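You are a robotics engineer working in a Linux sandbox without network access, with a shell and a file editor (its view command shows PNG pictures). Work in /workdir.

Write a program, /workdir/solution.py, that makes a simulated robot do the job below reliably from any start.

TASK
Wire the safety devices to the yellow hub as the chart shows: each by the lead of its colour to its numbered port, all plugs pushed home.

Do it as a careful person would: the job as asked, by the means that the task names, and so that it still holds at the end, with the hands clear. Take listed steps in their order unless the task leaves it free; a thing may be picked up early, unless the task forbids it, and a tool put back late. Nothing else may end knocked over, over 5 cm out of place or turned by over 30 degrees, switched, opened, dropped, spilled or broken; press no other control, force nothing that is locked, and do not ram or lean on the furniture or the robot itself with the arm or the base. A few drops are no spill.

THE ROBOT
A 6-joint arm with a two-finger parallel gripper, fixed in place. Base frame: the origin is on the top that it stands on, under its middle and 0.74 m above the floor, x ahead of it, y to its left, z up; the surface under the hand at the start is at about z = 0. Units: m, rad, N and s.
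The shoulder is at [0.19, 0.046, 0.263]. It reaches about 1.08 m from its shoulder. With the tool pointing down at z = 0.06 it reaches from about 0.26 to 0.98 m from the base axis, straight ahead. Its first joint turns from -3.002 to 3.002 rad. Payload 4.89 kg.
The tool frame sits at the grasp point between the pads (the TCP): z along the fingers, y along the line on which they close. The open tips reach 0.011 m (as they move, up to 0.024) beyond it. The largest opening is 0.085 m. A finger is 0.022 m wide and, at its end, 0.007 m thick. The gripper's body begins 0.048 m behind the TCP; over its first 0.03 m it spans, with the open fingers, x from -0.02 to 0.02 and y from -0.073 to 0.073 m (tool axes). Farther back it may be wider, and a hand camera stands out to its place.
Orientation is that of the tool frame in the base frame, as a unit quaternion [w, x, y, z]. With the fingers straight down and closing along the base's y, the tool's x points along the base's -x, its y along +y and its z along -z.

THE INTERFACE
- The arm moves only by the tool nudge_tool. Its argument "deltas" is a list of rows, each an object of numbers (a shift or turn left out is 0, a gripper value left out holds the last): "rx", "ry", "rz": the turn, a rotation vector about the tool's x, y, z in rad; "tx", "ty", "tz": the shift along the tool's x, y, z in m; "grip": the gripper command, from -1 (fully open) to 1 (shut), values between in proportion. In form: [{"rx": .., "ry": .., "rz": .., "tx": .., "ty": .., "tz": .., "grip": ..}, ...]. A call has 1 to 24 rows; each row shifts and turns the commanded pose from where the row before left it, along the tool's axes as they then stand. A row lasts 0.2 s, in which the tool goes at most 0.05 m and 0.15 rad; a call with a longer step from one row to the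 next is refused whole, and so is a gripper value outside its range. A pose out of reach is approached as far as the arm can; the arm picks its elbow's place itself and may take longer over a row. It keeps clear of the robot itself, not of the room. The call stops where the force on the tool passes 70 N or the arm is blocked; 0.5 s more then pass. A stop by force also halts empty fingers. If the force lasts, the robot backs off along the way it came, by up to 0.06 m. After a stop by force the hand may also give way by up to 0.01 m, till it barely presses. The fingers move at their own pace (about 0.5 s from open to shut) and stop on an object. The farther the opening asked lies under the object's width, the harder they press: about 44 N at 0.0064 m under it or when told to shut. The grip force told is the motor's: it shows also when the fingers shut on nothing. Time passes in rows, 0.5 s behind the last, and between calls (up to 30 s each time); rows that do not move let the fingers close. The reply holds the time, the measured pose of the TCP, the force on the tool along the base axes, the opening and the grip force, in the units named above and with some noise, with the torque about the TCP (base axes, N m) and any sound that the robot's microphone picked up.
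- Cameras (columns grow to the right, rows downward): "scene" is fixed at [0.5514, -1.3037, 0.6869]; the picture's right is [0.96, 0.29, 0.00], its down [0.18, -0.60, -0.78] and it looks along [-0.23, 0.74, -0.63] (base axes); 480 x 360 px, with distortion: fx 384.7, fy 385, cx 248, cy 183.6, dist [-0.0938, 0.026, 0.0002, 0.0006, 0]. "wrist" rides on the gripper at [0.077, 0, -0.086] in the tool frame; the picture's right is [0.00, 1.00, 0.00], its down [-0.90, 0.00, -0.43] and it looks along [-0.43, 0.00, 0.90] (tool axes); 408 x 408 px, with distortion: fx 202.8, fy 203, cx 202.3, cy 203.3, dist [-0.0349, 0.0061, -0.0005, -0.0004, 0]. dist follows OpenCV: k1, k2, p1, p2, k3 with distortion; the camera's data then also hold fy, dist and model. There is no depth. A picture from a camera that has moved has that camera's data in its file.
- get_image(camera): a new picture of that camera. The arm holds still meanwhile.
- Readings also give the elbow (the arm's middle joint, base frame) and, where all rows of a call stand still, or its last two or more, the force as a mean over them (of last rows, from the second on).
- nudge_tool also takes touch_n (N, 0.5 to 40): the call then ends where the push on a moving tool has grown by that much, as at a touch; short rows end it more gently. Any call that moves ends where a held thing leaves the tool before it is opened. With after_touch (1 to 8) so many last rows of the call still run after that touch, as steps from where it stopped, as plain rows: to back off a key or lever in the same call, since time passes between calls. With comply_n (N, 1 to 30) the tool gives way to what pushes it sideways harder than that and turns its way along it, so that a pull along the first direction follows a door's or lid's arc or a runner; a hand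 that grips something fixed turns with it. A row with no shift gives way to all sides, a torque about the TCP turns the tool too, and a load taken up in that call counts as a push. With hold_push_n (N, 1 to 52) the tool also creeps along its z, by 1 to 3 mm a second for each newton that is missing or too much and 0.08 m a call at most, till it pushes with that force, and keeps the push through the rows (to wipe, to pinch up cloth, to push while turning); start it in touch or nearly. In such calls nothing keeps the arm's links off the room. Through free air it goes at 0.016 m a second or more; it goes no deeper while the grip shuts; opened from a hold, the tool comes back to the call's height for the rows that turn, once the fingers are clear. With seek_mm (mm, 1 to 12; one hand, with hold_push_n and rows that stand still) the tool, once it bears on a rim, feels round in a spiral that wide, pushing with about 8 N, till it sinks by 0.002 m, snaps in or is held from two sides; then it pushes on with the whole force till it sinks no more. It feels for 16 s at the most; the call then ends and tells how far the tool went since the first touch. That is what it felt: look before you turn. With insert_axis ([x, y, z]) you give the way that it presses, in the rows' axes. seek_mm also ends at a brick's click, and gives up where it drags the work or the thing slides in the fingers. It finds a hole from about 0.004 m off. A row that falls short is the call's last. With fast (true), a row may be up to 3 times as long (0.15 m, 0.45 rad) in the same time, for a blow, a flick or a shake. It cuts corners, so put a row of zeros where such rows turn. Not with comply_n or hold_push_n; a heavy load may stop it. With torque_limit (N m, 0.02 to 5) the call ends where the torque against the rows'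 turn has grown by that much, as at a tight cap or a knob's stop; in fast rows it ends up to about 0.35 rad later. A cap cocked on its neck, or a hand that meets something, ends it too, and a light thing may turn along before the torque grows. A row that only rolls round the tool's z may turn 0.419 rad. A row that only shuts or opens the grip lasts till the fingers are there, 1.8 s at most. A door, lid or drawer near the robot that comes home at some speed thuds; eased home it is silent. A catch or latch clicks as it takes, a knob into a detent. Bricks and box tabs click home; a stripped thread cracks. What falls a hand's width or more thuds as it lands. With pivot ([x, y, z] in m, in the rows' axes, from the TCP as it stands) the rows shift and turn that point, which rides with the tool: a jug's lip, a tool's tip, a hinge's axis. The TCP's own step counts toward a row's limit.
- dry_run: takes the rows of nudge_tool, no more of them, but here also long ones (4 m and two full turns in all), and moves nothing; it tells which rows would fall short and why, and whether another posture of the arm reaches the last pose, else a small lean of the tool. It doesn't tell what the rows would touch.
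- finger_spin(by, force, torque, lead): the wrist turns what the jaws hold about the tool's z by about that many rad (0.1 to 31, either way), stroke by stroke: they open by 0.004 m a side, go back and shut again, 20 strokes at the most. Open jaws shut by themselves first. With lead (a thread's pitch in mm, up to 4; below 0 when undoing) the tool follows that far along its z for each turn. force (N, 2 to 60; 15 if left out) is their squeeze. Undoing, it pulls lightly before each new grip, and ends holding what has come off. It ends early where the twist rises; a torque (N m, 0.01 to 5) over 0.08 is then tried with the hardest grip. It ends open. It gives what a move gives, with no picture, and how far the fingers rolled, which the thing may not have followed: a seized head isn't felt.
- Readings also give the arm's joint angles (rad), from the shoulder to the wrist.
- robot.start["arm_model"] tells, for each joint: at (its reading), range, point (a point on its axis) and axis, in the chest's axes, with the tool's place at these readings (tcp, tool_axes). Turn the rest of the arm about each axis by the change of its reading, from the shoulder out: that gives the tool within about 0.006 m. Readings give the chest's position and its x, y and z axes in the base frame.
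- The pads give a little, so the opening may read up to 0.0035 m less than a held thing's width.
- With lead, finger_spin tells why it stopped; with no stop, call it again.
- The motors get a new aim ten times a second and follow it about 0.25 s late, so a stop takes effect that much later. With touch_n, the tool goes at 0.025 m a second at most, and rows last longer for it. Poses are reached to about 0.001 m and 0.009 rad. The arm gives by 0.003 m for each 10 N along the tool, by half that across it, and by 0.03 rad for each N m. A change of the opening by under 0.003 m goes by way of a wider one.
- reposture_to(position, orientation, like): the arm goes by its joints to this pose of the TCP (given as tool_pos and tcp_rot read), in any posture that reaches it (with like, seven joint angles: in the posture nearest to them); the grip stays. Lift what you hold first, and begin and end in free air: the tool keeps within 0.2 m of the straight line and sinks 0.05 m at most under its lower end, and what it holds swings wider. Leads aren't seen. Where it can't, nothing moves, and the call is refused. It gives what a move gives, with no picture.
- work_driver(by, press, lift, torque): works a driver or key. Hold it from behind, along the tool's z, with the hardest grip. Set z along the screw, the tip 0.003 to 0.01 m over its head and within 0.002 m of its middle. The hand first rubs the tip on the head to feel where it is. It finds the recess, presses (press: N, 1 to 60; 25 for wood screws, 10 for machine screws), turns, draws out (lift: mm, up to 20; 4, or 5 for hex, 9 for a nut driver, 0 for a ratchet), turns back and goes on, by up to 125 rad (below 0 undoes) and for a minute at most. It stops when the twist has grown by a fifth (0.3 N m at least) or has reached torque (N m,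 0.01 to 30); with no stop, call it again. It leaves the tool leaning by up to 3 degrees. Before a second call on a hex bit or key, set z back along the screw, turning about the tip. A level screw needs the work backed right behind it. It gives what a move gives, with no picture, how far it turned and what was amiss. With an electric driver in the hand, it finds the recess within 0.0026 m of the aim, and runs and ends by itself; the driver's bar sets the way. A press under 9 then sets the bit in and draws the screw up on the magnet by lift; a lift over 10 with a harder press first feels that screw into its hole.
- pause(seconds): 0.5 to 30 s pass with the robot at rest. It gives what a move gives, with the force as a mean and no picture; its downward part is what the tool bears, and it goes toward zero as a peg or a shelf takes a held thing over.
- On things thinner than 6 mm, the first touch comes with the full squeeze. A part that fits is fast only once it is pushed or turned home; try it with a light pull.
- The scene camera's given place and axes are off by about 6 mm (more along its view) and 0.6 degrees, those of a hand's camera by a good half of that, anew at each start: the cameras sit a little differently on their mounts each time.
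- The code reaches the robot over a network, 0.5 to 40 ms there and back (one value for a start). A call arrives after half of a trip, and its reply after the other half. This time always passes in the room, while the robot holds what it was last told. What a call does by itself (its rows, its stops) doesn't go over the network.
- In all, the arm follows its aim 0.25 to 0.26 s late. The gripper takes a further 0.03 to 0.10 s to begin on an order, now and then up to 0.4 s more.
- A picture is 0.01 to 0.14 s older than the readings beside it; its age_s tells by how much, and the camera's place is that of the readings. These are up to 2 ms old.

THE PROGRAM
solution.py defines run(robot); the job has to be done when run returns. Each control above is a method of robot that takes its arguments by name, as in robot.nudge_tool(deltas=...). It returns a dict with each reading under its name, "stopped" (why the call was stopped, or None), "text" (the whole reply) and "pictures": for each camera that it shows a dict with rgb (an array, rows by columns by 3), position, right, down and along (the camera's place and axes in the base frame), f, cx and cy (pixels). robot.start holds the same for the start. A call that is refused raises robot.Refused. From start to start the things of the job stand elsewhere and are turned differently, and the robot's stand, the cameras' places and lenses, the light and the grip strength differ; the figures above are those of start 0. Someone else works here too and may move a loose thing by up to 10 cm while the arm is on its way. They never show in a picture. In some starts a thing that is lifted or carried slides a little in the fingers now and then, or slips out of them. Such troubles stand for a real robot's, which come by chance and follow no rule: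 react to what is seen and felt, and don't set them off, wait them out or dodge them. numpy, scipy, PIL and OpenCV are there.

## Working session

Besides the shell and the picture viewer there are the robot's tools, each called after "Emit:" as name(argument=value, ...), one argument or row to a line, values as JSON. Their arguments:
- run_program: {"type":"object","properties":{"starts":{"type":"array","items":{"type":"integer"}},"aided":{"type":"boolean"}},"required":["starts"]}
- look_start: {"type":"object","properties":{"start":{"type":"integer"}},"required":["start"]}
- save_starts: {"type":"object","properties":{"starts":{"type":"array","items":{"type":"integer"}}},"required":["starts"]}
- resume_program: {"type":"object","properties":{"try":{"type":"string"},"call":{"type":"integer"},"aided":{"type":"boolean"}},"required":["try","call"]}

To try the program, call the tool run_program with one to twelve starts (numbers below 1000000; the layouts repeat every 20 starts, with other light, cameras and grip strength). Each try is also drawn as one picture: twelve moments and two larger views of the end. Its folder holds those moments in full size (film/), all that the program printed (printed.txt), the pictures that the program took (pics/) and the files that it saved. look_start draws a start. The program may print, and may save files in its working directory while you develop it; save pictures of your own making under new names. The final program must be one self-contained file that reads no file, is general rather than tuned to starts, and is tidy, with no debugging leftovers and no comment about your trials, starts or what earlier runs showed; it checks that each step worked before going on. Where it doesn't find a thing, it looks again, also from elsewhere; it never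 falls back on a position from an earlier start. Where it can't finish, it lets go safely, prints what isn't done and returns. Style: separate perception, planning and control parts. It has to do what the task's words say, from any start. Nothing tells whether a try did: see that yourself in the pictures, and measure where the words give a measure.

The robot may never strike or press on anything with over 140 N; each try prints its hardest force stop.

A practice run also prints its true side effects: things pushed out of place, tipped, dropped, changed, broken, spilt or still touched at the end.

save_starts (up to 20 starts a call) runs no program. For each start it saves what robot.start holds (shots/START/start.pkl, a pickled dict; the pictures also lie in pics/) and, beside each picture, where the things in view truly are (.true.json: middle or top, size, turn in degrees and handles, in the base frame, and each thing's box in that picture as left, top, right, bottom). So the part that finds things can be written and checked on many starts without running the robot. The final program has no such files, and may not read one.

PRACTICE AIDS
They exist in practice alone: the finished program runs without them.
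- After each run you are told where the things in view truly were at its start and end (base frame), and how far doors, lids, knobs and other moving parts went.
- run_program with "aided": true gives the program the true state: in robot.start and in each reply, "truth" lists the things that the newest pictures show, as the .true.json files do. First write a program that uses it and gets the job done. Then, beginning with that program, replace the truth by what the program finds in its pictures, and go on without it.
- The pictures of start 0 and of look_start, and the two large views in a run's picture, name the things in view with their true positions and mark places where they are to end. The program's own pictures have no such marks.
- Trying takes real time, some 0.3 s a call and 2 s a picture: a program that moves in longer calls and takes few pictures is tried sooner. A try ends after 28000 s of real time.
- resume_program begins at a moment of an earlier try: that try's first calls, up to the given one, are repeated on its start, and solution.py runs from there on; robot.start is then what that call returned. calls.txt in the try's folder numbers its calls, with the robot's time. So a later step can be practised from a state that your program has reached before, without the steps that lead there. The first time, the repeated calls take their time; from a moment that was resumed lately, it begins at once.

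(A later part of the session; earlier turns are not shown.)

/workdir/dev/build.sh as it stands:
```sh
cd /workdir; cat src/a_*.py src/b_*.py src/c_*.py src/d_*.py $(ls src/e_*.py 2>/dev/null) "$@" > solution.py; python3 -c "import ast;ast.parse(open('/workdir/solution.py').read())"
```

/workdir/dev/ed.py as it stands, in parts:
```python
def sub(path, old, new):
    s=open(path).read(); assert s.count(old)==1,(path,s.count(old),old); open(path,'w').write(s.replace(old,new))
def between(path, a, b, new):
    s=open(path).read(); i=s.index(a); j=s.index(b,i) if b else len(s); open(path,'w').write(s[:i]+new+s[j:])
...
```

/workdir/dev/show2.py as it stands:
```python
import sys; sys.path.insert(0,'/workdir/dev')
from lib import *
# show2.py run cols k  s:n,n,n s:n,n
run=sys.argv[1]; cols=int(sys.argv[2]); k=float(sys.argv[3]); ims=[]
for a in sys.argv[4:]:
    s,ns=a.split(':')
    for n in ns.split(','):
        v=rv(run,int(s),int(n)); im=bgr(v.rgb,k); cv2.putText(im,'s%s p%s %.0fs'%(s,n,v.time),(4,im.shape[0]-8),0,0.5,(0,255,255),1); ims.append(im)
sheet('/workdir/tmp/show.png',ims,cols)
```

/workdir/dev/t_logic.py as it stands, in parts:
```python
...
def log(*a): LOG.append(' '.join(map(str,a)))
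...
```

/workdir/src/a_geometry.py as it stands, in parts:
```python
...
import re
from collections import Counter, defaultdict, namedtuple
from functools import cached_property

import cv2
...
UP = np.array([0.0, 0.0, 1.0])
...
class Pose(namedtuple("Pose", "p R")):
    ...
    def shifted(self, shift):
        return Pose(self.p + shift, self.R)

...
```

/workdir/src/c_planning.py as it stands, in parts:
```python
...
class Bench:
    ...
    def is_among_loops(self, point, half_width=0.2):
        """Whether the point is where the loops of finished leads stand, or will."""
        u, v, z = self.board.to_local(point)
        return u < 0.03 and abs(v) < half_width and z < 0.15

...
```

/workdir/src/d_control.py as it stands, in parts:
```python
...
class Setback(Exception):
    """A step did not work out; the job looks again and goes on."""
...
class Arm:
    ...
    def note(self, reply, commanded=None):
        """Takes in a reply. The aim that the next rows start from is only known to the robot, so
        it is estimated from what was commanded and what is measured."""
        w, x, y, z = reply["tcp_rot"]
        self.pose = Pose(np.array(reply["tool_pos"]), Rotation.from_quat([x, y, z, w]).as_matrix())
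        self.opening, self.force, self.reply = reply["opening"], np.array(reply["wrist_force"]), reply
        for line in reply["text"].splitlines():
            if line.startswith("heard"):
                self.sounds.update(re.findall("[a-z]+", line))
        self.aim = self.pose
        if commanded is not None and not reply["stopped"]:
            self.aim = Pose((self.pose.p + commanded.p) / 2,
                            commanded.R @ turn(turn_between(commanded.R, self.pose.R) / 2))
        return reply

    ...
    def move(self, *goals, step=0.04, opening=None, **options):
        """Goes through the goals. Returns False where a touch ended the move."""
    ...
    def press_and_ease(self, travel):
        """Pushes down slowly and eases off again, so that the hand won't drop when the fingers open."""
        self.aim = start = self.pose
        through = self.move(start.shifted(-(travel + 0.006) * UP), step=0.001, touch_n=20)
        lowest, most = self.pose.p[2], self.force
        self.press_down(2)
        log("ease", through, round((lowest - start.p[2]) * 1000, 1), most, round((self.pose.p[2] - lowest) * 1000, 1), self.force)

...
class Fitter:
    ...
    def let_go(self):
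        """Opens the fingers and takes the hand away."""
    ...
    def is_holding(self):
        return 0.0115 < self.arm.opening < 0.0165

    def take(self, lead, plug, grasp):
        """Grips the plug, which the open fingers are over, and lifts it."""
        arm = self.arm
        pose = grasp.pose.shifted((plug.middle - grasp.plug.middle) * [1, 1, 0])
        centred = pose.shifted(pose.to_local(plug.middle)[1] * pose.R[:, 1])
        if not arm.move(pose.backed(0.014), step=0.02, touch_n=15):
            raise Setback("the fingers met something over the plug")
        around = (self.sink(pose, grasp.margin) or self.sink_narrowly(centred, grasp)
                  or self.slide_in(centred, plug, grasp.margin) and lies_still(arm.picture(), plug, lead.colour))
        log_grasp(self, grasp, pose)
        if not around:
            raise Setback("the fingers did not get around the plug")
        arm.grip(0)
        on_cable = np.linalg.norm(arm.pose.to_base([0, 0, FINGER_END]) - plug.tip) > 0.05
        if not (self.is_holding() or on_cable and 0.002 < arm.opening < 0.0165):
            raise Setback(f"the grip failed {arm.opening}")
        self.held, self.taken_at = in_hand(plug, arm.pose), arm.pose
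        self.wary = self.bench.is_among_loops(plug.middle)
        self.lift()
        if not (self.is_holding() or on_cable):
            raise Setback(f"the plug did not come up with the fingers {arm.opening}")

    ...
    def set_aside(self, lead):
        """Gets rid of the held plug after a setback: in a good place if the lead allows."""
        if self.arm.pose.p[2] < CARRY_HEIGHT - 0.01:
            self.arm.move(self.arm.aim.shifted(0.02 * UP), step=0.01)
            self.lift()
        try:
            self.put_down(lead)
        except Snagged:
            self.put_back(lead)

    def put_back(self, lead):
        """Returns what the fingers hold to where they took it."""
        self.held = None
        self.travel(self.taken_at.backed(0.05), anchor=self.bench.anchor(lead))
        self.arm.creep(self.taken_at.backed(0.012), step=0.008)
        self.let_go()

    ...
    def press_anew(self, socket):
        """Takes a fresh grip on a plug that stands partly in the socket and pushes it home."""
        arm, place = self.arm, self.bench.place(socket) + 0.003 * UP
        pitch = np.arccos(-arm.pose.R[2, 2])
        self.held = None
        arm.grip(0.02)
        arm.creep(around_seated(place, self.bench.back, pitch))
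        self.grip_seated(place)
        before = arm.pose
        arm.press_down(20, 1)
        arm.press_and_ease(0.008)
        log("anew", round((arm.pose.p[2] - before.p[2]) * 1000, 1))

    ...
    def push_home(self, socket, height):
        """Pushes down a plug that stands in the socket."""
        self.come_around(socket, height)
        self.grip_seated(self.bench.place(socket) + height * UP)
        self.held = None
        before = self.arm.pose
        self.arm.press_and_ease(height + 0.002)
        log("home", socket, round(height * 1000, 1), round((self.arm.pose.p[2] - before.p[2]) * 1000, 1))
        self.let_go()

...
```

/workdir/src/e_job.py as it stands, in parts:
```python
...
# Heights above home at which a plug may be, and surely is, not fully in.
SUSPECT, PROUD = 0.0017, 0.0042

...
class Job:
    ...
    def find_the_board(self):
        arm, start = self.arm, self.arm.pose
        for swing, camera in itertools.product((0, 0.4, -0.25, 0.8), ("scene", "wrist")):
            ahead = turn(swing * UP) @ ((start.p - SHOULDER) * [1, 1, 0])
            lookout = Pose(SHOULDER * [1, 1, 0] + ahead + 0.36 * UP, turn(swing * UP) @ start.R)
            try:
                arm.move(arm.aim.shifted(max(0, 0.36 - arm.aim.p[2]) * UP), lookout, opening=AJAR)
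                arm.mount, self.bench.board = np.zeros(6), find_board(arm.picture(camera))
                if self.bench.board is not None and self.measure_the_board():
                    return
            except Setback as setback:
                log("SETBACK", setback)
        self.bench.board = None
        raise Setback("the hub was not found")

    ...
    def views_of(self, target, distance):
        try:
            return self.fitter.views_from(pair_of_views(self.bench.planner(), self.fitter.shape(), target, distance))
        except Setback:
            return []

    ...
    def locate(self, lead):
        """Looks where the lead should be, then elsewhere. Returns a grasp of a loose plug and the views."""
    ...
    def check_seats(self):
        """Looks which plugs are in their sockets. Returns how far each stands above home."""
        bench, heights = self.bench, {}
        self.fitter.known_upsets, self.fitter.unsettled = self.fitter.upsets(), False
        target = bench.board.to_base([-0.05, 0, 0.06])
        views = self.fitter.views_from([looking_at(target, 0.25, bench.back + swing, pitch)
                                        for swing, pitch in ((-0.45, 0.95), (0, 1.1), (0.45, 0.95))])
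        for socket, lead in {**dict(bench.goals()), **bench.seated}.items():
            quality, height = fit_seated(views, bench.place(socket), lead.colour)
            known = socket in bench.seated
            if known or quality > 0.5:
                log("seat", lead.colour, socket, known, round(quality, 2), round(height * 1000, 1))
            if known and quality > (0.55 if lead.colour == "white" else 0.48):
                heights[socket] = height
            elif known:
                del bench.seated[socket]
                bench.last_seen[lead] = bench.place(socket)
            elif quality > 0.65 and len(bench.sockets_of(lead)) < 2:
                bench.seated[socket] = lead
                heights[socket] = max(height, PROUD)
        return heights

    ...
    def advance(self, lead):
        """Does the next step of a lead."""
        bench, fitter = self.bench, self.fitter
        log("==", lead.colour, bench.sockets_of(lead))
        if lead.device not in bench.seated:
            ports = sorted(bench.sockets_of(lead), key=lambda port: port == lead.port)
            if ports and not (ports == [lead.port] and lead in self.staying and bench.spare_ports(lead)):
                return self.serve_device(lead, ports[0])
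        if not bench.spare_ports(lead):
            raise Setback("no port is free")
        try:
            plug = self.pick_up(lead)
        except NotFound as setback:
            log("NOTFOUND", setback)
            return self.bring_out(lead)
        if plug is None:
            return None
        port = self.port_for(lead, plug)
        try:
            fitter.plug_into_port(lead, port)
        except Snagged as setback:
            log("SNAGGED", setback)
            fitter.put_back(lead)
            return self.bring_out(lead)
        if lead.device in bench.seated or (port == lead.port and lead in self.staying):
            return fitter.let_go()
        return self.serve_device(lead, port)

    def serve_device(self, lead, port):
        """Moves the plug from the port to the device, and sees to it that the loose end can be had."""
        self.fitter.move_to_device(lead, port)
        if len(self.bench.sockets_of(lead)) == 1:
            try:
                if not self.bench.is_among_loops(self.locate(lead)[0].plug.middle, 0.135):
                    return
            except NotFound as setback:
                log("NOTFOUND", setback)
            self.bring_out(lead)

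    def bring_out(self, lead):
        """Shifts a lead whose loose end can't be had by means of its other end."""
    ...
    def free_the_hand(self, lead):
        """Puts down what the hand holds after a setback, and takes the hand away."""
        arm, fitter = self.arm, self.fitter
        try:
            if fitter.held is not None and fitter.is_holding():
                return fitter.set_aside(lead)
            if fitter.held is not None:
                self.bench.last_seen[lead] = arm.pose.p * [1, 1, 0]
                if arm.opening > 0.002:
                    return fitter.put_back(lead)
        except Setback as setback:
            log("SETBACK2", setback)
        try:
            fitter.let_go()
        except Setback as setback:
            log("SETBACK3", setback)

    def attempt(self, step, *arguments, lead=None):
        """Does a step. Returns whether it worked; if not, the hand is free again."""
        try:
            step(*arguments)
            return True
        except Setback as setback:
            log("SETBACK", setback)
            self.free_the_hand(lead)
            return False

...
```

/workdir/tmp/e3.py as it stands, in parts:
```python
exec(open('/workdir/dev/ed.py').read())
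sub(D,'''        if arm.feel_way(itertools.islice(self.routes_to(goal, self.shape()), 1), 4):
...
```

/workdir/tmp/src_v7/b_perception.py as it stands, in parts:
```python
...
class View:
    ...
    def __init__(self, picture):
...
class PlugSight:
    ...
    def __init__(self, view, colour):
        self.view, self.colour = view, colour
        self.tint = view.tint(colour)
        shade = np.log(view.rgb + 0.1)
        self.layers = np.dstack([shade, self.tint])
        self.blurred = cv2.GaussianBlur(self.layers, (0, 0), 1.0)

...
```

```bash
cd /workdir; cat > tmp/e4.py <<'EOF'
exec(open('/workdir/dev/ed.py').read())
sub(A,'from collections import Counter, defaultdict, namedtuple\n','from collections import Counter, defaultdict, namedtuple\nfrom contextlib import suppress\n')
sub(D,'''        self.opening, self.force, self.reply = reply["opening"], np.array(reply["wrist_force"]), reply
''','''        self.opening, self.force = reply["opening"], np.array(reply["wrist_force"])
        self.reply = reply  # dbg
''')
sub(D,'''        through = self.move(start.shifted(-(travel + 0.006) * UP), step=0.001, touch_n=20)
        lowest, most = self.pose.p[2], self.force
''','''        self.move(start.shifted(-(travel + 0.006) * UP), step=0.001, touch_n=20)
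        lowest, most = self.pose.p[2], self.force  # dbg
''')
sub(D,'''log("ease", through, ''','''log("ease", ''')
sub(D,'''        self.aim = start = self.pose
        self.move(start.shifted(''','''        self.aim = start = self.pose
        self.move(start.shifted(''')
sub(D,'''f"the grip failed {arm.opening}"''','''"the grip failed"''')
sub(D,'''f"the plug did not come up with the fingers {arm.opening}"''','''"the plug did not come up with the fingers"''')
sub(D,'''        before = arm.pose
''','''        before = arm.pose  # dbg
''')
sub(D,'''        before = self.arm.pose
''','''        before = self.arm.pose  # dbg
''')
sub(E,'''            try:
                arm.move(arm.aim.shifted(max(0, 0.36''','''            with suppress(Setback):
                arm.move(arm.aim.shifted(max(0, 0.36''')
sub(E,'''                    return
            except Setback as setback:
                log("SETBACK", setback)
        self.bench.board = None''','''                    return
        self.bench.board = None''')
sub(E,'''            if known or quality > 0.5:
                log("seat"''','''            if known or quality > 0.5:  # dbg
                log("seat"''')
sub(E,'''        except NotFound as setback:
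            log("NOTFOUND", setback)
            return self.bring_out(lead)''','''        except NotFound:
            return self.bring_out(lead)''')
sub(E,'''        except Snagged as setback:
            log("SNAGGED", setback)
''','''        except Snagged:
''')
sub(E,'''            try:
                if not self.bench.is_among_loops(self.locate(lead)[0].plug.middle, 0.135):
                    return
            except NotFound as setback:
                log("NOTFOUND", setback)
''','''            with suppress(NotFound):
                if not self.bench.is_among_loops(self.locate(lead)[0].plug.middle, 0.135):
                    return
''')
between(E,'''        try:
            if fitter.held is not None and fitter.is_holding():''','''    def attempt(''','''        with suppress(Setback):
            if fitter.held is not None and fitter.is_holding():
                return fitter.set_aside(lead)
            if fitter.held is not None:
                self.bench.last_seen[lead] = arm.pose.p * [1, 1, 0]
                if arm.opening > 0.002:
                    return fitter.put_back(lead)
        with suppress(Setback):
            fitter.let_go()

''')
sub(E,'''        except Setback as setback:
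            log("SETBACK", setback)
            self.free_the_hand(lead)''','''        except Setback:
            self.free_the_hand(lead)''')
sub(E,'''SUSPECT, PROUD = 0.0017, 0.0042''','''SUSPECT, PROUD = 0.0012, 0.0042''')
EOF
python3 tmp/e4.py
cat >> dev/tail_log.py <<'EOF'
def _sb(self,*a):
    Exception.__init__(self,*a); arm=_S['arm']
    log({'NotFound':'NOTFOUND','Snagged':'SNAGGED'}.get(type(self).__name__,'SETBACK'),*a,arm.opening if arm and 'grip' in str(a) else '')
Setback.__init__=_sb
EOF
cat > dev/final.sh <<'EOF'
#!/bin/sh
# the final file: the sources without their debugging lines
cd /workdir; cat src/a_*.py src/b_*.py src/c_*.py src/d_*.py src/e_*.py | grep -v -E '^ *log(_[a-z]+)?\(|# dbg$' > ${1:-solution.py}
python3 -c "import ast,sys;ast.parse(open('${1:-solution.py}').read())"; grep -n -E '\blog|dbg' ${1:-solution.py}; python3 -m pyflakes ${1:-solution.py} 2>/dev/null; wc -l ${1:-solution.py}
EOF
sh dev/final.sh tmp/final.py; sed -n '/^def ground_under/,/^def fit_seated/p' src/b_perception.py; cat dev/t_logic.py | head -70
```

```text
557:        shade = np.log(view.rgb + 0.1)
607:        return np.exp(weights @ np.log(np.maximum(values, 0) + 0.06) / weights.sum())
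2045 tmp/final.py
def ground_under(board, points):
    """Height of the bench, or of the part of the board, under each point."""
    u, v, _ = np.moveaxis(board.to_local(points), -1, 0)
    plate = (u > -0.177) & (u < 0.045) & (np.abs(v) < 0.2)
    hub = (u > -0.015) & (u < 0.033) & (np.abs(v) < 0.122)
    devices = (u > -0.175) & (u < -0.083) & (np.abs(v) < 0.192)
    controls = (u > -0.175) & (u < -0.133) & (np.abs(v) < 0.192)
    return board.p[2] + np.select([controls, hub | devices, plate], [0.075, SOCKET_Z, 0.008], 0)


def joint_score(sights, board, numbers, rough=False):
    """Mean score over the views, less a penalty for sinking into what the plug lies on."""
    axis = plug_axes(numbers)
    spine = numbers[:, None, :3] + np.array([0.03, 0.018, 0, -0.011])[:, None] * axis[:, None]
    radii = np.array([0.004, 0.007, 0.007, 0.007]) * np.cos(numbers[:, 4:5])
    sunk = np.clip(ground_under(board, spine) + radii - spine[..., 2] - 0.001, 0, 0.008).max(1)
    return np.mean([sight.score(numbers, rough) for sight in sights], 0) - 30 * sunk


def refine_plug(sights, board, numbers):
    """The best fit near a guess. A plug that may as well lie flat is taken to lie flat."""
    sights = [sight for sight in sights if sight.sees(numbers[:3])]
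    if not sights:
        return Plug(numbers[:3], plug_axes(numbers), 0.0)

    def score(trials):
        return joint_score(sights, board, trials)

    steps = np.array([0.002, 0.002, 0.003, 0.1, 0.12])
    numbers, _ = climb(lambda trials: joint_score(sights, board, trials, True), numbers, steps, 4, 120)
    numbers, quality = climb(score, numbers, 0.5 * steps, 8, 120)
    lying = ground_under(board, numbers[:3]) + PLUG_RADIUS
    if abs(numbers[2] - lying) < 0.008 and abs(numbers[4]) < 0.25:
        start = sights[-1].view.at_height(sights[-1].view.project(numbers[:3]), lying)
        flat, flat_quality = climb(score, np.r_[start, numbers[3], 0], [1e-3, 1e-3, 1e-7, 0.04, 1e-7], 6, 80)
        if flat_quality > quality - 0.012:
            numbers, quality = flat, flat_quality
    return Plug(numbers[:3], plug_axes(numbers), quality * (1 if len(sights) > 1 else 0.9))


def find_plugs(views, board, chart, colour, least=0.6):
    """The plugs of this colour that lie in view, best seen first."""
    sights = [PlugSight(view, colour) for view in views]
    shapes = grid([0.006, 0.013, 0.022, 0.032, 0.044, 0.056], rad(np.arange(0, 360, 15)), [0.0, 0.45, 0.9])
    shapes = np.vstack([shapes[shapes[:, 0] + 0.02 > 0.03 * np.sin(shapes[:, 2])],
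                        grid([0.02, 0.035, 0.05, 0.065], rad(np.arange(0, 360, 45)), [1.25])])
    guesses = []
    for sight in sights[:2]:
        view = sight.view

        def on_bench(pixel):
            spot = view.at_height(pixel, board.p[2] + 0.02)
            (u, v, _), (x, _, before) = board.to_local(spot), chart.to_local(spot)
            behind_chart = abs(x) < CHART_WIDTH / 2 and before < 0
            return -0.45 < u < BENCH_EDGE + 0.03 and abs(v) < 0.63 and not behind_chart

        width = 2 * PLUG_RADIUS * view.focal[0] / (1.1 * (view.eye.p[2] - board.p[2]))
        for pixel, station in sight.seeds(width, on_bench):
            numbers = np.c_[view.at_height(pixel, board.p[2] + shapes[:, :1]), shapes[:, 1:]]
            numbers[:, :3] -= (GRIP_POINT - station) * plug_axes(numbers)
            seeing = [other for other in sights if other is sight or other.sees(numbers[0, :3])]
            scores = joint_score(seeing, board, numbers, True)
            guesses += [(scores[i], numbers[i]) for i in np.argsort(-scores)[:2]]
    tried, plugs = [], []
    for score, numbers in sorted(guesses, key=lambda guess: -guess[0]):
        tip = numbers[:3] + GRIP_POINT * plug_axes(numbers)
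        if score < 0.6 * least or len(tried) >= 8:
            break
        if all(np.linalg.norm(tip - other) > 0.008 for other in tried):
            tried.append(tip)
            plugs.append(refine_plug(sights, board, numbers))
    found = []
    for plug in sorted(plugs, key=lambda plug: -plug.quality):
        if plug.quality > least and all(np.linalg.norm(plug.middle - other.middle) > 0.012
                                        and all(np.linalg.norm(np.subtract(*view.project([other.middle, plug.middle]))) > 5 for view in views)
                                        for other in found):
            found.append(plug)
    return found


def upright_numbers(middles):
    return np.c_[middles, np.tile([0, np.pi / 2], (len(middles), 1))]


def fit_seated(views, place, colour):
exec(open('/workdir/dev/lib.py').read())
import traceback
L=[(Pose(*b),Pose(*c),T) for b,c,T in pickle.load(open('/workdir/dev/layouts.pkl','rb'))]
LEADS=[Lead("red",6,1),Lead("green",7,3),Lead("blue",8,0),Lead("orange",9,5),Lead("white",10,2),Lead("purple",11,4)]
LOG=[]
def log(*a): LOG.append(' '.join(map(str,a)))
log_plugs=log_grasp=log_held=log_push=lambda *a,**k:None
class World:
    class Refused(Exception): pass
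    def __init__(s,n,seed,slip):
        s.b,s.c,T=L[n]; s.rng=np.random.default_rng(seed); s.slip=slip
        s.start=pickle.load(open(f'/workdir/shots/{n}/start.pkl','rb')); s.p=np.array(s.start['tool_pos']); w,x,y,z=s.start['tcp_rot']; s.R=Rotation.from_quat([x,y,z,w]).as_matrix(); s.t=0; s.op=0.085
        s.plugs=[]; s.held=None; s.pics=0
        for col in COLOURS:
            P=true_plugs(T,col)
            while len(P)<2: P.append((s.b.to_base([0.04,0.3+0.042*len(P),0.007]),s.b.yaw,90))
            for p,y,_ in P[:2]: s.plugs.append(dict(col=col,m=p-0.0045*heading(y),a=heading(y),seat=False))
    def drag(s,A):
        B=[p for p in s.plugs if p['col']==A['col'] and p is not A][0]
        d=(B['m']-A['m'])*[1,1,0]
        if not B['seat'] and A['m'][2]>0.36: s.drop(B,A['m'],heading(s.b.yaw))
        elif not B['seat'] and np.linalg.norm(d)>0.3: s.drop(B,A['m']*[1,1,0]+0.3*unit(d),unit(d))
    def drop(s,P,at,a):
        a=unit(a*[1,1,0]+s.rng.normal(0,0.2,3)*[1,1,0]); P['a']=a
        P['m']=at*[1,1,0]+UP*(ground_under(s.b,at+np.linspace(-0.02,0.03,6)[:,None]*a).max()+0.007)
    def nudge_tool(s,deltas,**k):
        assert len(deltas)<=24; text=''; stopped=None
        if k.get('touch_n')==20: deltas=[]; stopped='touch'
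        elif 'hold_push_n' in k and (s.held['seat'] or k['hold_push_n']<5): deltas=[]
        elif 'hold_push_n' in k:
            P=s.held; S=s.b.to_base(SOCKETS); tip=P['m']+GRIP_POINT*P['a']; so=S[np.argmin(np.linalg.norm(S-tip,axis=1))]
            assert np.linalg.norm((so-tip)[:2])<0.004,(so,tip)
            r=s.rng.random(); d=so-tip-UP*(0.012 if r>0.1 else 0.008 if r>0.05 else 0)*1; s.p=s.p+d; P['m']=P['m']+d; s.t+=5
            if r>0.1: P['seat']=True; text='heard: snap'
            deltas=[]; stopped='it sank'
        for r in deltas:
            t=np.array([r.get(k,0) for k in('tx','ty','tz')]); w=np.array([r.get(k,0) for k in('rx','ry','rz')])
            if np.linalg.norm(t)>0.05 or np.linalg.norm(w)>0.15: raise AssertionError('long row')
            s.p=s.p+s.R@t; s.R=s.R@Rotation.from_rotvec(w).as_matrix(); s.t+=0.2; pose=Pose(s.p,s.R)
            if posture_for(pose) is None: log('UNREACHABLE',s.b.to_local(s.p))
            if s.held is not None:
                P=s.held; m=pose.to_base(s.h.middle)
                if P['seat'] and m[2]>0.066: P['seat']=False; text='heard: pop'
                P['m'],P['a']=m,s.R@s.h.axis; s.drag(P)
                if m[2]>0.1 and s.rng.random()<s.slip:
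                    s.drop(P,m,P['a']); s.held=None; s.op=0.0; stopped='stopped in row 1: the held thing left the tool'; break
            if 'grip' in r:
                s.op=(1-r['grip'])/2*0.085
                if s.op>0.016 and s.held is not None:
                    P=s.held; s.held=None
                    if not P['seat'] and not(P['a'][2]<-0.95 and P['m'][2]<0.07): s.drop(P,P['m'],P['a'])
                if s.op<0.01:
                    c=pose.to_base([0,0,0.017]); P=min(s.plugs,key=lambda p:np.linalg.norm(p['m']-c))
                    if np.linalg.norm(P['m']-c)<0.045: s.held=P; s.h=in_hand(Plug(P['m'],P['a'],1),pose); s.op=0.014
        s.t+=0.5; x,y,z,w=Rotation.from_matrix(s.R).as_quat()
        return dict(torque=[0,0,0],tool_pos=s.p,tcp_rot=[w,x,y,z],opening=s.op,text=text,stopped=stopped,time=round(s.t,1),wrist_force=[0,0,0])
class V:
    def __init__(s,pose): s.eye=Pose(pose.to_base(CAMERA_MOUNT),pose.R)
    def sees(s,p):
        l=s.eye.to_local(p); return l[2]>0 and abs(l[1])<l[2] and -1.8*l[2]<l[0]<0.3*l[2]
has_turned=lambda *a:False
def _picture(self,camera='wrist'): W.pics+=1; return V(self.pose)
Arm.picture=_picture
find_board=lambda v:W.b
snap_to_sockets=lambda v,b:b
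calibrate=lambda vs,b:(b,np.zeros(6),1.0)
find_chart=lambda v,b:W.c
read_chart=lambda v,c:(LEADS,0.2)
clutter=lambda views,board,points: np.zeros(points.shape[:-1])
def find_plugs(views,b,c,col,**k): return [Plug(p['m'],p['a'],0.88) for p in W.plugs if p['col']==col and not p['seat'] and views[0].sees(p['m'])]
```

```bash
cd /workdir; sh dev/build.sh && time python3 dev/t_logic.py 'range(0,20,3)' 0.004 2>&1 | tail -20 | cut -c1-200; sh dev/build.sh dev/tail_log.py; cp -r src tmp/src_v8
```

```text
0 12 sim 629 real 4 pics 104 unreach 0 {} 
3 12 sim 774 real 21 pics 126 unreach 0 {'put down [0.095 0.15  0.01 ]': 1} 
6 12 sim 590 real 8 pics 101 unreach 0 {'put down [0.04 0.36 0.01]': 1} 
9 12 sim 681 real 10 pics 110 unreach 0 {'put down [-0.01  0.26  0.01]': 1} 
12 12 sim 609 real 6 pics 105 unreach 0 {} 
15 12 sim 561 real 3 pics 94 unreach 0 {} 
18 12 sim 838 real 22 pics 131 unreach 0 {'put down [0.04 0.36 0.01]': 1, 'put down [ 0.04 -0.26  0.01]': 1} 
real	1m14.908s
user	1m11.404s
sys	0m3.498s
```

Emit:
run_program(
  starts=[80,81,83,86,87,88,89,94,96,97,98,99],
)

```text
start 80: the program ran to its end; ended at 1000 s after 510 calls; force stops 0; side effects: none; picture: runs/035_start80/film.png
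truly, at the start (base frame, m): red lead middle [0.292, -0.932, 0.003]; red plug middle [0.406, -0.895, 0.007], turned 118.0 degrees; red plug middle [0.386, -0.858, 0.007], turned 118.0 degrees; green lead middle [0.288, -0.237, 0.003]; green plug middle [0.4, -0.264, 0.007], turned 78.0 degrees; green plug middle [0.408, -0.223, 0.007], turned 78.0 degrees; blue lead middle [0.101, -0.9, 0.003]; blue plug middle [0.215, -0.862, 0.007], turned 118.0 degrees; blue plug middle [0.195, -0.825, 0.007], turned 118.0 degrees; orange lead middle [0.302, -0.004, 0.003]; orange plug middle [0.392, -0.082, 0.007], turned 59.0 degrees; orange plug middle [0.414, -0.046, 0.007], turned 59.0 degrees; white lead middle [0.257, -0.74, 0.003]; white plug middle [0.371, -0.766, 0.007], turned 82.0 degrees; white plug middle [0.377, -0.724, 0.007], turned 82.0 degrees; purple lead middle [0.224, -0.161, 0.003]
truly, at the end (base frame, m): red lead middle [0.237, -0.631, 0.153]; red plug middle [0.291, -0.57, 0.055], turned 25.0 degrees; red plug middle [0.179, -0.677, 0.055], turned 88.0 degrees; green lead middle [0.212, -0.537, 0.148]; green plug middle [0.291, -0.49, 0.055], turned 89.0 degrees; green plug middle [0.179, -0.61, 0.055], turned 131.0 degrees; blue lead middle [0.194, -0.617, 0.122]; blue plug middle [0.291, -0.61, 0.055], turned 3.0 degrees; blue plug middle [0.18, -0.543, 0.055], turned 89.0 degrees; orange lead middle [0.198, -0.399, 0.13]; orange plug middle [0.179, -0.476, 0.055], turned 90.0 degrees; orange plug middle [0.291, -0.41, 0.055], turned 135.0 degrees; white lead middle [0.195, -0.426, 0.072]; white plug middle [0.179, -0.343, 0.055], turned 69.0 degrees; white plug middle [0.29, -0.45, 0.055], turned 88.0 degrees; purple lead middle [0.214, -0.49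, 0.145]

start 81: the program ran to its end; ended at 934 s after 481 calls; force stops 0; side effects: none; picture: runs/035_start81/film.png
truly, at the start (base frame, m): red lead middle [0.072, -0.91, 0.003]; red plug middle [0.187, -0.942, 0.007], turned 85.0 degrees; red plug middle [0.191, -0.9, 0.007], turned 85.0 degrees; green lead middle [0.258, -0.293, 0.01]; green plug middle [0.376, -0.318, 0.008], turned 91.0 degrees; green plug middle [0.374, -0.276, 0.007], turned 92.0 degrees; blue lead middle [0.239, -0.896, 0.003]; blue plug middle [0.359, -0.892, 0.007], turned 102.0 degrees; blue plug middle [0.351, -0.851, 0.007], turned 102.0 degrees; orange lead middle [0.231, -0.096, 0.003]; orange plug middle [0.35, -0.077, 0.007], turned 109.0 degrees; orange plug middle [0.336, -0.038, 0.007], turned 109.0 degrees; white lead middle [0.118, -0.798, 0.003]; white plug middle [0.237, -0.815, 0.007], turned 92.0 degrees; white plug middle [0.236, -0.773, 0.007], turned 92.0 degrees; purple lead middle [0.287, -0.222, 0.003]
truly, at the end (base frame, m): red lead middle [0.207, -0.61, 0.152]; red plug middle [0.292, -0.57, 0.055], turned 95.0 degrees; red plug middle [0.18, -0.677, 0.055], turned 90.0 degrees; green lead middle [0.214, -0.533, 0.149]; green plug middle [0.291, -0.49, 0.055], turned 90.0 degrees; green plug middle [0.18, -0.61, 0.055], turned 102.0 degrees; blue lead middle [0.209, -0.591, 0.156]; blue plug middle [0.291, -0.61, 0.055], turned 45.0 degrees; blue plug middle [0.18, -0.544, 0.055], turned 91.0 degrees; orange lead middle [0.197, -0.404, 0.133]; orange plug middle [0.18, -0.476, 0.055], turned 101.0 degrees; orange plug middle [0.292, -0.41, 0.055], turned 157.0 degrees; white lead middle [0.198, -0.497, 0.121]; white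 plug middle [0.18, -0.41, 0.055], turned 46.0 degrees; white plug middle [0.292, -0.53, 0.055], turned 92.0 degrees; purple lead middle [0.237, -0.388, 0.156]

start 83: the program ran to its end; ended at 966 s after 506 calls; force stops 0; side effects: none; picture: runs/035_start83/film.png
truly, at the start (base frame, m): red lead middle [0.812, -0.39, 0.003]; red plug middle [0.912, -0.324, 0.007], turned 134.0 degrees; red plug middle [0.883, -0.294, 0.007], turned 134.0 degrees; green lead middle [0.391, 0.032, 0.003]; green plug middle [0.481, 0.112, 0.007], turned 142.0 degrees; green plug middle [0.448, 0.138, 0.007], turned 142.0 degrees; blue lead middle [0.68, -0.579, 0.003]; blue plug middle [0.765, -0.494, 0.007], turned 145.0 degrees; blue plug middle [0.73, -0.47, 0.007], turned 145.0 degrees; orange lead middle [0.204, 0.145, 0.003]; orange plug middle [0.321, 0.173, 0.007], turned 113.0 degrees; orange plug middle [0.304, 0.212, 0.007], turned 113.0 degrees; white lead middle [0.637, -0.471, 0.003]; white plug middle [0.717, -0.381, 0.007], turned 148.0 degrees; white plug middle [0.681, -0.359, 0.007], turned 148.0 degrees; purple lead middle [0.25, -0.014, 0.003]
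truly, at the end (base frame, m): red lead middle [0.621, -0.28, 0.154]; red plug middle [0.61, -0.196, 0.055], turned 86.0 degrees; red plug middle [0.607, -0.351, 0.055], turned 136.0 degrees; green lead middle [0.541, -0.188, 0.115]; green plug middle [0.559, -0.304, 0.055], turned 87.0 degrees; green plug middle [0.553, -0.14, 0.055], turned 173.0 degrees; blue lead middle [0.574, -0.285, 0.15]; blue plug middle [0.638, -0.225, 0.055], turned 87.0 degrees; blue plug middle [0.512, -0.257, 0.055], turned 138.0 degrees; orange lead middle [0.446, -0.138, 0.149]; orange plug middle [0.497, -0.083, 0.055], turned 0.0 degrees; orange plug middle [0.464, -0.209, 0.055], turned 135.0 degrees; white lead middle [0.48, -0.184, 0.088]; white plug middle [0.581, -0.168, 0.055], turned 135.0 degrees; white plug middle [0.417, -0.162, 0.055], turned -180.0 degrees; purple lead middle [0.449, -0.116, 0.158]

start 86: the program ran to its end; ended at 896 s after 477 calls; force stops 0; side effects: none; picture: runs/035_start86/film.png
truly, at the start (base frame, m): red lead middle [0.834, -0.476, 0.003]; red plug middle [0.949, -0.452, 0.007], turned 114.0 degrees; red plug middle [0.936, -0.412, 0.007], turned 113.0 degrees; green lead middle [0.396, 0.006, 0.007]; green plug middle [0.496, 0.09, 0.007], turned 163.0 degrees; green plug middle [0.448, 0.056, 0.007], turned 157.0 degrees; blue lead middle [0.746, -0.519, 0.006]; blue plug middle [0.825, -0.429, 0.007], turned 148.0 degrees; blue plug middle [0.792, -0.409, 0.008], turned 148.0 degrees; orange lead middle [0.188, -0.011, 0.003]; orange plug middle [0.233, 0.1, 0.007], turned 168.0 degrees; orange plug middle [0.192, 0.109, 0.007], turned 168.0 degrees; white lead middle [0.785, -0.397, 0.003]; white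 plug middle [0.852, -0.297, 0.007], turned 156.0 degrees; white plug middle [0.814, -0.28, 0.007], turned 156.0 degrees; purple lead middle [0.289, -0.004, 0.003]
truly, at the end (base frame, m): red lead middle [0.602, -0.278, 0.155]; red plug middle [0.61, -0.196, 0.055], turned 88.0 degrees; red plug middle [0.607, -0.352, 0.055], turned 135.0 degrees; green lead middle [0.531, -0.23, 0.131]; green plug middle [0.553, -0.14, 0.055], turned 139.0 degrees; green plug middle [0.559, -0.304, 0.055], turned 90.0 degrees; blue lead middle [0.551, -0.201, 0.123]; blue plug middle [0.512, -0.257, 0.055], turned 137.0 degrees; blue plug middle [0.638, -0.224, 0.055], turned 132.0 degrees; orange lead middle [0.434, -0.14, 0.14]; orange plug middle [0.496, -0.083, 0.055], turned 49.0 degrees; orange plug middle [0.464, -0.21, 0.055], turned 133.0 degrees; white lead middle [0.525, -0.177, 0.095]; white plug middle [0.417, -0.162, 0.055], turned 72.0 degrees; white plug middle [0.581, -0.168, 0.055], turned 135.0 degrees; purple lead middle [0.442, -0.108, 0.156]

start 87: the program ran to its end; ended at 1453 s after 809 calls; force stops 0; side effects: none; picture: runs/035_start87/film.png
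truly, at the start (base frame, m): red lead middle [0.841, -0.6, 0.003]; red plug middle [0.88, -0.487, 0.007], turned 171.0 degrees; red plug middle [0.838, -0.481, 0.007], turned 171.0 degrees; green lead middle [0.329, -0.021, 0.003]; green plug middle [0.424, 0.053, 0.007], turned 138.0 degrees; green plug middle [0.393, 0.081, 0.007], turned 138.0 degrees; blue lead middle [0.73, -0.429, 0.003]; blue plug middle [0.844, -0.391, 0.007], turned 118.0 degrees; blue plug middle [0.824, -0.354, 0.007], turned 118.0 degrees; orange lead middle [0.294, 0.088, 0.003]; orange plug middle [0.365, 0.184, 0.007], turned 153.0 degrees; orange plug middle [0.328, 0.203, 0.007], turned 153.0 degrees; white lead middle [0.607, -0.477, 0.004]; white plug middle [0.703, -0.404, 0.008], turned 136.0 degrees; white plug middle [0.672, -0.376, 0.007], turned 137.0 degrees; purple lead middle [0.226, 0.008, 0.005]
truly, at the end (base frame, m): red lead middle [0.625, -0.282, 0.153]; red plug middle [0.61, -0.196, 0.055], turned 90.0 degrees; red plug middle [0.607, -0.351, 0.055], turned 134.0 degrees; green lead middle [0.532, -0.228, 0.149]; green plug middle [0.553, -0.14, 0.056], turned 159.0 degrees; green plug middle [0.559, -0.304, 0.055], turned 131.0 degrees; blue lead middle [0.577, -0.284, 0.151]; blue plug middle [0.638, -0.224, 0.055], turned 103.0 degrees; blue plug middle [0.512, -0.257, 0.055], turned 135.0 degrees; orange lead middle [0.421, -0.146, 0.126]; orange plug middle [0.465, -0.209, 0.055], turned 135.0 degrees; orange plug middle [0.497, -0.083, 0.055], turned 179.0 degrees; white lead middle [0.491, -0.21, 0.12]; white plug middle [0.417, -0.162, 0.055], turned 79.0 degrees; white plug middle [0.581, -0.168, 0.055], turned 133.0 degrees; purple lead middle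 [0.445, -0.076, 0.122]

start 88: the program ran to its end; ended at 943 s after 486 calls; force stops 0; side effects: none; picture: runs/035_start88/film.png
truly, at the start (base frame, m): red lead middle [0.125, -0.868, 0.003]; red plug middle [0.217, -0.944, 0.007], turned 61.0 degrees; red plug middle [0.238, -0.908, 0.007], turned 61.0 degrees; green lead middle [0.168, -0.239, 0.003]; green plug middle [0.283, -0.273, 0.007], turned 84.0 degrees; green plug middle [0.287, -0.231, 0.007], turned 84.0 degrees; blue lead middle [0.289, -0.786, 0.004]; blue plug middle [0.404, -0.823, 0.007], turned 85.0 degrees; blue plug middle [0.407, -0.781, 0.007], turned 85.0 degrees; orange lead middle [0.202, -0.098, 0.003]; orange plug middle [0.321, -0.084, 0.007], turned 107.0 degrees; orange plug middle [0.308, -0.044, 0.007], turned 107.0 degrees; white lead middle [0.172, -0.777, 0.003]; white plug middle [0.292, -0.772, 0.007], turned 103.0 degrees; white plug middle [0.282, -0.731, 0.007], turned 103.0 degrees; purple lead middle [0.28, -0.194, 0.003]
truly, at the end (base frame, m): red lead middle [0.219, -0.61, 0.15]; red plug middle [0.292, -0.57, 0.055], turned 44.0 degrees; red plug middle [0.18, -0.677, 0.055], turned 89.0 degrees; green lead middle [0.21, -0.531, 0.14]; green plug middle [0.291, -0.49, 0.055], turned 89.0 degrees; green plug middle [0.179, -0.61, 0.055], turned 22.0 degrees; blue lead middle [0.231, -0.519, 0.095]; blue plug middle [0.179, -0.543, 0.055], turned 89.0 degrees; blue plug middle [0.292, -0.61, 0.055], turned 93.0 degrees; orange lead middle [0.193, -0.401, 0.109]; orange plug middle [0.18, -0.476, 0.055], turned 89.0 degrees; orange plug middle [0.291, -0.41, 0.055], turned -179.0 degrees; white lead middle [0.255, -0.491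, 0.072]; white plug middle [0.291, -0.529, 0.055], turned 90.0 degrees; white plug middle [0.179, -0.41, 0.055], turned -179.0 degrees; purple lead middle [0.245, -0.387, 0.153]

start 89: the program ran to its end; ended at 923 s after 490 calls; force stops 0; side effects: none; picture: runs/035_start89/film.png
truly, at the start (base frame, m): red lead middle [0.821, -0.619, 0.003]; red plug middle [0.859, -0.505, 0.007], turned 172.0 degrees; red plug middle [0.817, -0.499, 0.007], turned 172.0 degrees; green lead middle [0.285, -0.122, 0.003]; green plug middle [0.364, -0.028, 0.007], turned 165.0 degrees; green plug middle [0.324, -0.017, 0.007], turned 165.0 degrees; blue lead middle [0.727, -0.523, 0.005]; blue plug middle [0.806, -0.433, 0.007], turned 150.0 degrees; blue plug middle [0.77, -0.41, 0.007], turned 150.0 degrees; orange lead middle [0.177, 0.183, 0.003]; orange plug middle [0.296, 0.198, 0.007], turned 107.0 degrees; orange plug middle [0.284, 0.238, 0.007], turned 107.0 degrees; white lead middle [0.748, -0.439, 0.003]; white plug middle [0.824, -0.346, 0.007], turned 151.0 degrees; white plug middle [0.788, -0.326, 0.007], turned 151.0 degrees; purple lead middle [0.348, 0.06, 0.003]
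truly, at the end (base frame, m): red lead middle [0.591, -0.276, 0.152]; red plug middle [0.61, -0.196, 0.055], turned 92.0 degrees; red plug middle [0.607, -0.351, 0.055], turned 133.0 degrees; green lead middle [0.55, -0.226, 0.153]; green plug middle [0.553, -0.14, 0.055], turned 137.0 degrees; green plug middle [0.558, -0.304, 0.055], turned 21.0 degrees; blue lead middle [0.545, -0.209, 0.14]; blue plug middle [0.512, -0.257, 0.055], turned 135.0 degrees; blue plug middle [0.638, -0.224, 0.055], turned 137.0 degrees; orange lead middle [0.42, -0.143, 0.111]; orange plug middle [0.497, -0.083, 0.055], turned -2.0 degrees; orange plug middle [0.465, -0.209, 0.055], turned 135.0 degrees; white lead middle [0.529, -0.18, 0.1]; white plug middle [0.417, -0.162, 0.055], turned 90.0 degrees; white plug middle [0.581, -0.168, 0.055], turned 135.0 degrees; purple lead middle [0.449, -0.095, 0.148]

start 94: the program ran to its end; ended at 1051 s after 537 calls; force stops 0; side effects: none; picture: runs/035_start94/film.png
truly, at the start (base frame, m): red lead middle [0.826, -0.508, 0.003]; red plug middle [0.934, -0.457, 0.007], turned 125.0 degrees; red plug middle [0.91, -0.423, 0.007], turned 125.0 degrees; green lead middle [0.23, -0.11, 0.003]; green plug middle [0.343, -0.07, 0.007], turned 120.0 degrees; green plug middle [0.322, -0.033, 0.007], turned 120.0 degrees; blue lead middle [0.801, -0.353, 0.003]; blue plug middle [0.828, -0.247, 0.007], turned 159.0 degrees; blue plug middle [0.789, -0.232, 0.007], turned 159.0 degrees; orange lead middle [0.17, 0.052, 0.003]; orange plug middle [0.243, 0.147, 0.007], turned 152.0 degrees; orange plug middle [0.206, 0.166, 0.007], turned 152.0 degrees; white lead middle [0.662, -0.44, 0.003]; white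 plug middle [0.767, -0.381, 0.007], turned 130.0 degrees; white plug middle [0.74, -0.349, 0.007], turned 130.0 degrees; purple lead middle [0.397, 0.02, 0.003]
truly, at the end (base frame, m): red lead middle [0.619, -0.285, 0.155]; red plug middle [0.61, -0.196, 0.055], turned 90.0 degrees; red plug middle [0.607, -0.351, 0.055], turned 137.0 degrees; green lead middle [0.508, -0.221, 0.143]; green plug middle [0.559, -0.304, 0.055], turned 91.0 degrees; green plug middle [0.553, -0.14, 0.055], turned 134.0 degrees; blue lead middle [0.603, -0.3, 0.116]; blue plug middle [0.638, -0.224, 0.055], turned 139.0 degrees; blue plug middle [0.512, -0.257, 0.055], turned 134.0 degrees; orange lead middle [0.462, -0.145, 0.158]; orange plug middle [0.497, -0.083, 0.055], turned 42.0 degrees; orange plug middle [0.465, -0.209, 0.055], turned 135.0 degrees; white lead middle [0.493, -0.209, 0.123]; white plug middle [0.417, -0.162, 0.055], turned 91.0 degrees; white plug middle [0.581, -0.168, 0.055], turned 132.0 degrees; purple lead middle [0.459, -0.06, 0.114]

start 96: the program ran to its end; ended at 1147 s after 561 calls; force stops 0; side effects: none; picture: runs/035_start96/film.png
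truly, at the start (base frame, m): red lead middle [0.192, -0.959, 0.003]; red plug middle [0.309, -0.985, 0.007], turned 88.0 degrees; red plug middle [0.31, -0.943, 0.007], turned 88.0 degrees; green lead middle [0.297, -0.262, 0.004]; green plug middle [0.386, -0.341, 0.007], turned 56.0 degrees; green plug middle [0.409, -0.306, 0.007], turned 56.0 degrees; blue lead middle [0.269, -0.841, 0.003]; blue plug middle [0.389, -0.853, 0.007], turned 94.0 degrees; blue plug middle [0.385, -0.811, 0.007], turned 94.0 degrees; orange lead middle [0.3, -0.138, 0.003]; orange plug middle [0.415, -0.102, 0.007], turned 117.0 degrees; orange plug middle [0.395, -0.065, 0.007], turned 117.0 degrees; white lead middle [0.147, -0.821, 0.004]; white plug middle [0.267, -0.808, 0.008], turned 106.0 degrees; white plug middle [0.255, -0.767, 0.007], turned 107.0 degrees; purple lead middle [0.295, -0.262, 0.008]
truly, at the end (base frame, m): red lead middle [0.247, -0.675, 0.103]; red plug middle [0.292, -0.57, 0.055], turned 46.0 degrees; red plug middle [0.179, -0.677, 0.055], turned 91.0 degrees; green lead middle [0.242, -0.574, 0.147]; green plug middle [0.291, -0.491, 0.055], turned 89.0 degrees; green plug middle [0.181, -0.61, 0.055], turned 136.0 degrees; blue lead middle [0.224, -0.643, 0.095]; blue plug middle [0.292, -0.61, 0.055], turned 92.0 degrees; blue plug middle [0.18, -0.544, 0.056], turned 93.0 degrees; orange lead middle [0.198, -0.406, 0.14]; orange plug middle [0.18, -0.476, 0.055], turned 88.0 degrees; orange plug middle [0.292, -0.41, 0.055], turned 136.0 degrees; white lead middle [0.199, -0.496, 0.122]; white plug middle [0.18, -0.41, 0.055], turned 43.0 degrees; white plug middle [0.292, -0.53, 0.055], turned 89.0 degrees; purple lead middle [0.255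, -0.374, 0.144]

start 97: the program ran to its end; ended at 933 s after 490 calls; force stops 0; side effects: none; picture: runs/035_start97/film.png
truly, at the start (base frame, m): red lead middle [0.794, -0.582, 0.003]; red plug middle [0.879, -0.498, 0.007], turned 145.0 degrees; red plug middle [0.844, -0.474, 0.007], turned 145.0 degrees; green lead middle [0.386, -0.024, 0.007]; green plug middle [0.484, 0.051, 0.008], turned 135.0 degrees; green plug middle [0.451, 0.072, 0.007], turned 138.0 degrees; blue lead middle [0.789, -0.39, 0.003]; blue plug middle [0.868, -0.299, 0.007], turned 150.0 degrees; blue plug middle [0.831, -0.278, 0.007], turned 150.0 degrees; orange lead middle [0.243, 0.086, 0.003]; orange plug middle [0.324, 0.175, 0.007], turned 148.0 degrees; orange plug middle [0.288, 0.198, 0.007], turned 148.0 degrees; white lead middle [0.644, -0.407, 0.003]; white plug middle [0.746, -0.37, 0.007], turned 102.0 degrees; white plug middle [0.738, -0.329, 0.007], turned 102.0 degrees; purple lead middle [0.379, 0.038, 0.006]
truly, at the end (base frame, m): red lead middle [0.609, -0.296, 0.157]; red plug middle [0.61, -0.197, 0.055], turned 91.0 degrees; red plug middle [0.606, -0.352, 0.055], turned 136.0 degrees; green lead middle [0.516, -0.229, 0.121]; green plug middle [0.559, -0.304, 0.055], turned 44.0 degrees; green plug middle [0.553, -0.141, 0.055], turned 135.0 degrees; blue lead middle [0.589, -0.281, 0.152]; blue plug middle [0.638, -0.224, 0.055], turned 139.0 degrees; blue plug middle [0.511, -0.257, 0.055], turned 137.0 degrees; orange lead middle [0.434, -0.145, 0.15]; orange plug middle [0.464, -0.21, 0.055], turned 138.0 degrees; orange plug middle [0.496, -0.084, 0.055], turned 139.0 degrees; white lead middle [0.49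, -0.212, 0.117]; white plug middle [0.416, -0.163, 0.055], turned 135.0 degrees; white plug middle [0.581, -0.168, 0.055], turned 136.0 degrees; purple lead middle [0.435, -0.094, 0.15]

start 98: the program ran to its end; ended at 1138 s after 603 calls; force stops 0; side effects: none; picture: runs/035_start98/film.png
truly, at the start (base frame, m): red lead middle [0.255, -0.957, 0.003]; red plug middle [0.374, -0.966, 0.007], turned 96.0 degrees; red plug middle [0.369, -0.924, 0.007], turned 96.0 degrees; green lead middle [0.086, -0.277, 0.003]; green plug middle [0.206, -0.274, 0.007], turned 101.0 degrees; green plug middle [0.197, -0.233, 0.007], turned 101.0 degrees; blue lead middle [0.137, -0.865, 0.003]; blue plug middle [0.255, -0.884, 0.007], turned 89.0 degrees; blue plug middle [0.256, -0.842, 0.007], turned 89.0 degrees; orange lead middle [0.157, -0.096, 0.003]; orange plug middle [0.276, -0.08, 0.007], turned 107.0 degrees; orange plug middle [0.263, -0.04, 0.007], turned 107.0 degrees; white lead middle [0.304, -0.745, 0.003]; white plug middle [0.423, -0.746, 0.007], turned 96.0 degrees; white plug middle [0.418, -0.704, 0.007], turned 97.0 degrees; purple lead middle [0.268, -0.158, 0.003]
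truly, at the end (base frame, m): red lead middle [0.246, -0.641, 0.151]; red plug middle [0.292, -0.57, 0.055], turned 42.0 degrees; red plug middle [0.18, -0.677, 0.055], turned 76.0 degrees; green lead middle [0.197, -0.521, 0.121]; green plug middle [0.292, -0.49, 0.055], turned 92.0 degrees; green plug middle [0.18, -0.61, 0.055], turned 96.0 degrees; blue lead middle [0.195, -0.622, 0.124]; blue plug middle [0.292, -0.61, 0.055], turned 43.0 degrees; blue plug middle [0.18, -0.543, 0.055], turned 91.0 degrees; orange lead middle [0.193, -0.407, 0.084]; orange plug middle [0.292, -0.41, 0.056], turned -32.0 degrees; orange plug middle [0.18, -0.476, 0.055], turned 96.0 degrees; white lead middle [0.194, -0.494, 0.117]; white plug middle [0.18, -0.41, 0.055], turned 44.0 degrees; white plug middle [0.291, -0.53, 0.055], turned 86.0 degrees; purple lead middle [0.204, -0.397, 0.108]

start 99: the program ran to its end; ended at 1150 s after 581 calls; force stops 0; side effects: none; picture: runs/035_start99/film.png
truly, at the start (base frame, m): red lead middle [0.087, -0.908, 0.003]; red plug middle [0.181, -0.982, 0.007], turned 62.0 degrees; red plug middle [0.2, -0.944, 0.007], turned 62.0 degrees; green lead middle [0.293, -0.212, 0.009]; green plug middle [0.404, -0.254, 0.007], turned 78.0 degrees; green plug middle [0.413, -0.213, 0.007], turned 78.0 degrees; blue lead middle [0.11, -0.815, 0.003]; blue plug middle [0.215, -0.872, 0.007], turned 72.0 degrees; blue plug middle [0.229, -0.832, 0.007], turned 72.0 degrees; orange lead middle [0.27, -0.116, 0.003]; orange plug middle [0.39, -0.109, 0.007], turned 103.0 degrees; orange plug middle [0.38, -0.068, 0.007], turned 103.0 degrees; white lead middle [0.264, -0.716, 0.009]; white plug middle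 [0.38, -0.699, 0.007], turned 105.0 degrees; white plug middle [0.374, -0.666, 0.008], turned 104.0 degrees; purple lead middle [0.218, -0.207, 0.003]
truly, at the end (base frame, m): red lead middle [0.237, -0.61, 0.109]; red plug middle [0.292, -0.57, 0.055], turned -90.0 degrees; red plug middle [0.18, -0.677, 0.055], turned 90.0 degrees; green lead middle [0.239, -0.503, 0.118]; green plug middle [0.292, -0.49, 0.055], turned 79.0 degrees; green plug middle [0.18, -0.61, 0.055], turned 134.0 degrees; blue lead middle [0.191, -0.62, 0.11]; blue plug middle [0.291, -0.61, 0.055], turned 1.0 degrees; blue plug middle [0.18, -0.544, 0.055], turned 90.0 degrees; orange lead middle [0.21, -0.425, 0.154]; orange plug middle [0.18, -0.476, 0.055], turned 91.0 degrees; orange plug middle [0.291, -0.411, 0.055], turned 126.0 degrees; white lead middle [0.2, -0.5, 0.121]; white plug middle [0.18, -0.41, 0.055], turned 45.0 degrees; white plug middle [0.292, -0.53, 0.055], turned 89.0 degrees; purple lead middle [0.226, -0.399, 0.155]
```

```bash
cd /workdir; grep chart runs/035_start80/log.txt; grep -h chart runs/0[23]*/log.txt | sed -e 's/.*\] \([0-9.e-]*\) \[/\1 [/' | awk '{m=$1; $1=""; c[$0]++; if(!(($0) in lo)||m<lo[$0])lo[$0]=m} END{for(k in c) print c[k],lo[k],k}'; python3 dev/show2.py 035 2 1.5 80:7,8
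```

```text
  18.1 p7 chart [-0.1991  0.0051 -0.0017] 0.19451910257339478 [('red', 6, 1), ('green', 7, 3), ('blue', 8, 0), ('orange', 9, 5), ('purple', 10, 2), ('white', 11, 4)]
1 0.19451910257339478  [('red', 6, 1), ('green', 7, 3), ('blue', 8, 0), ('orange', 9, 5), ('purple', 10, 2), ('white', 11, 4)]
46 0.09162044525146484  [('red', 6, 1), ('green', 7, 3), ('blue', 8, 0), ('orange', 9, 5), ('white', 10, 2), ('purple', 11, 4)]
```

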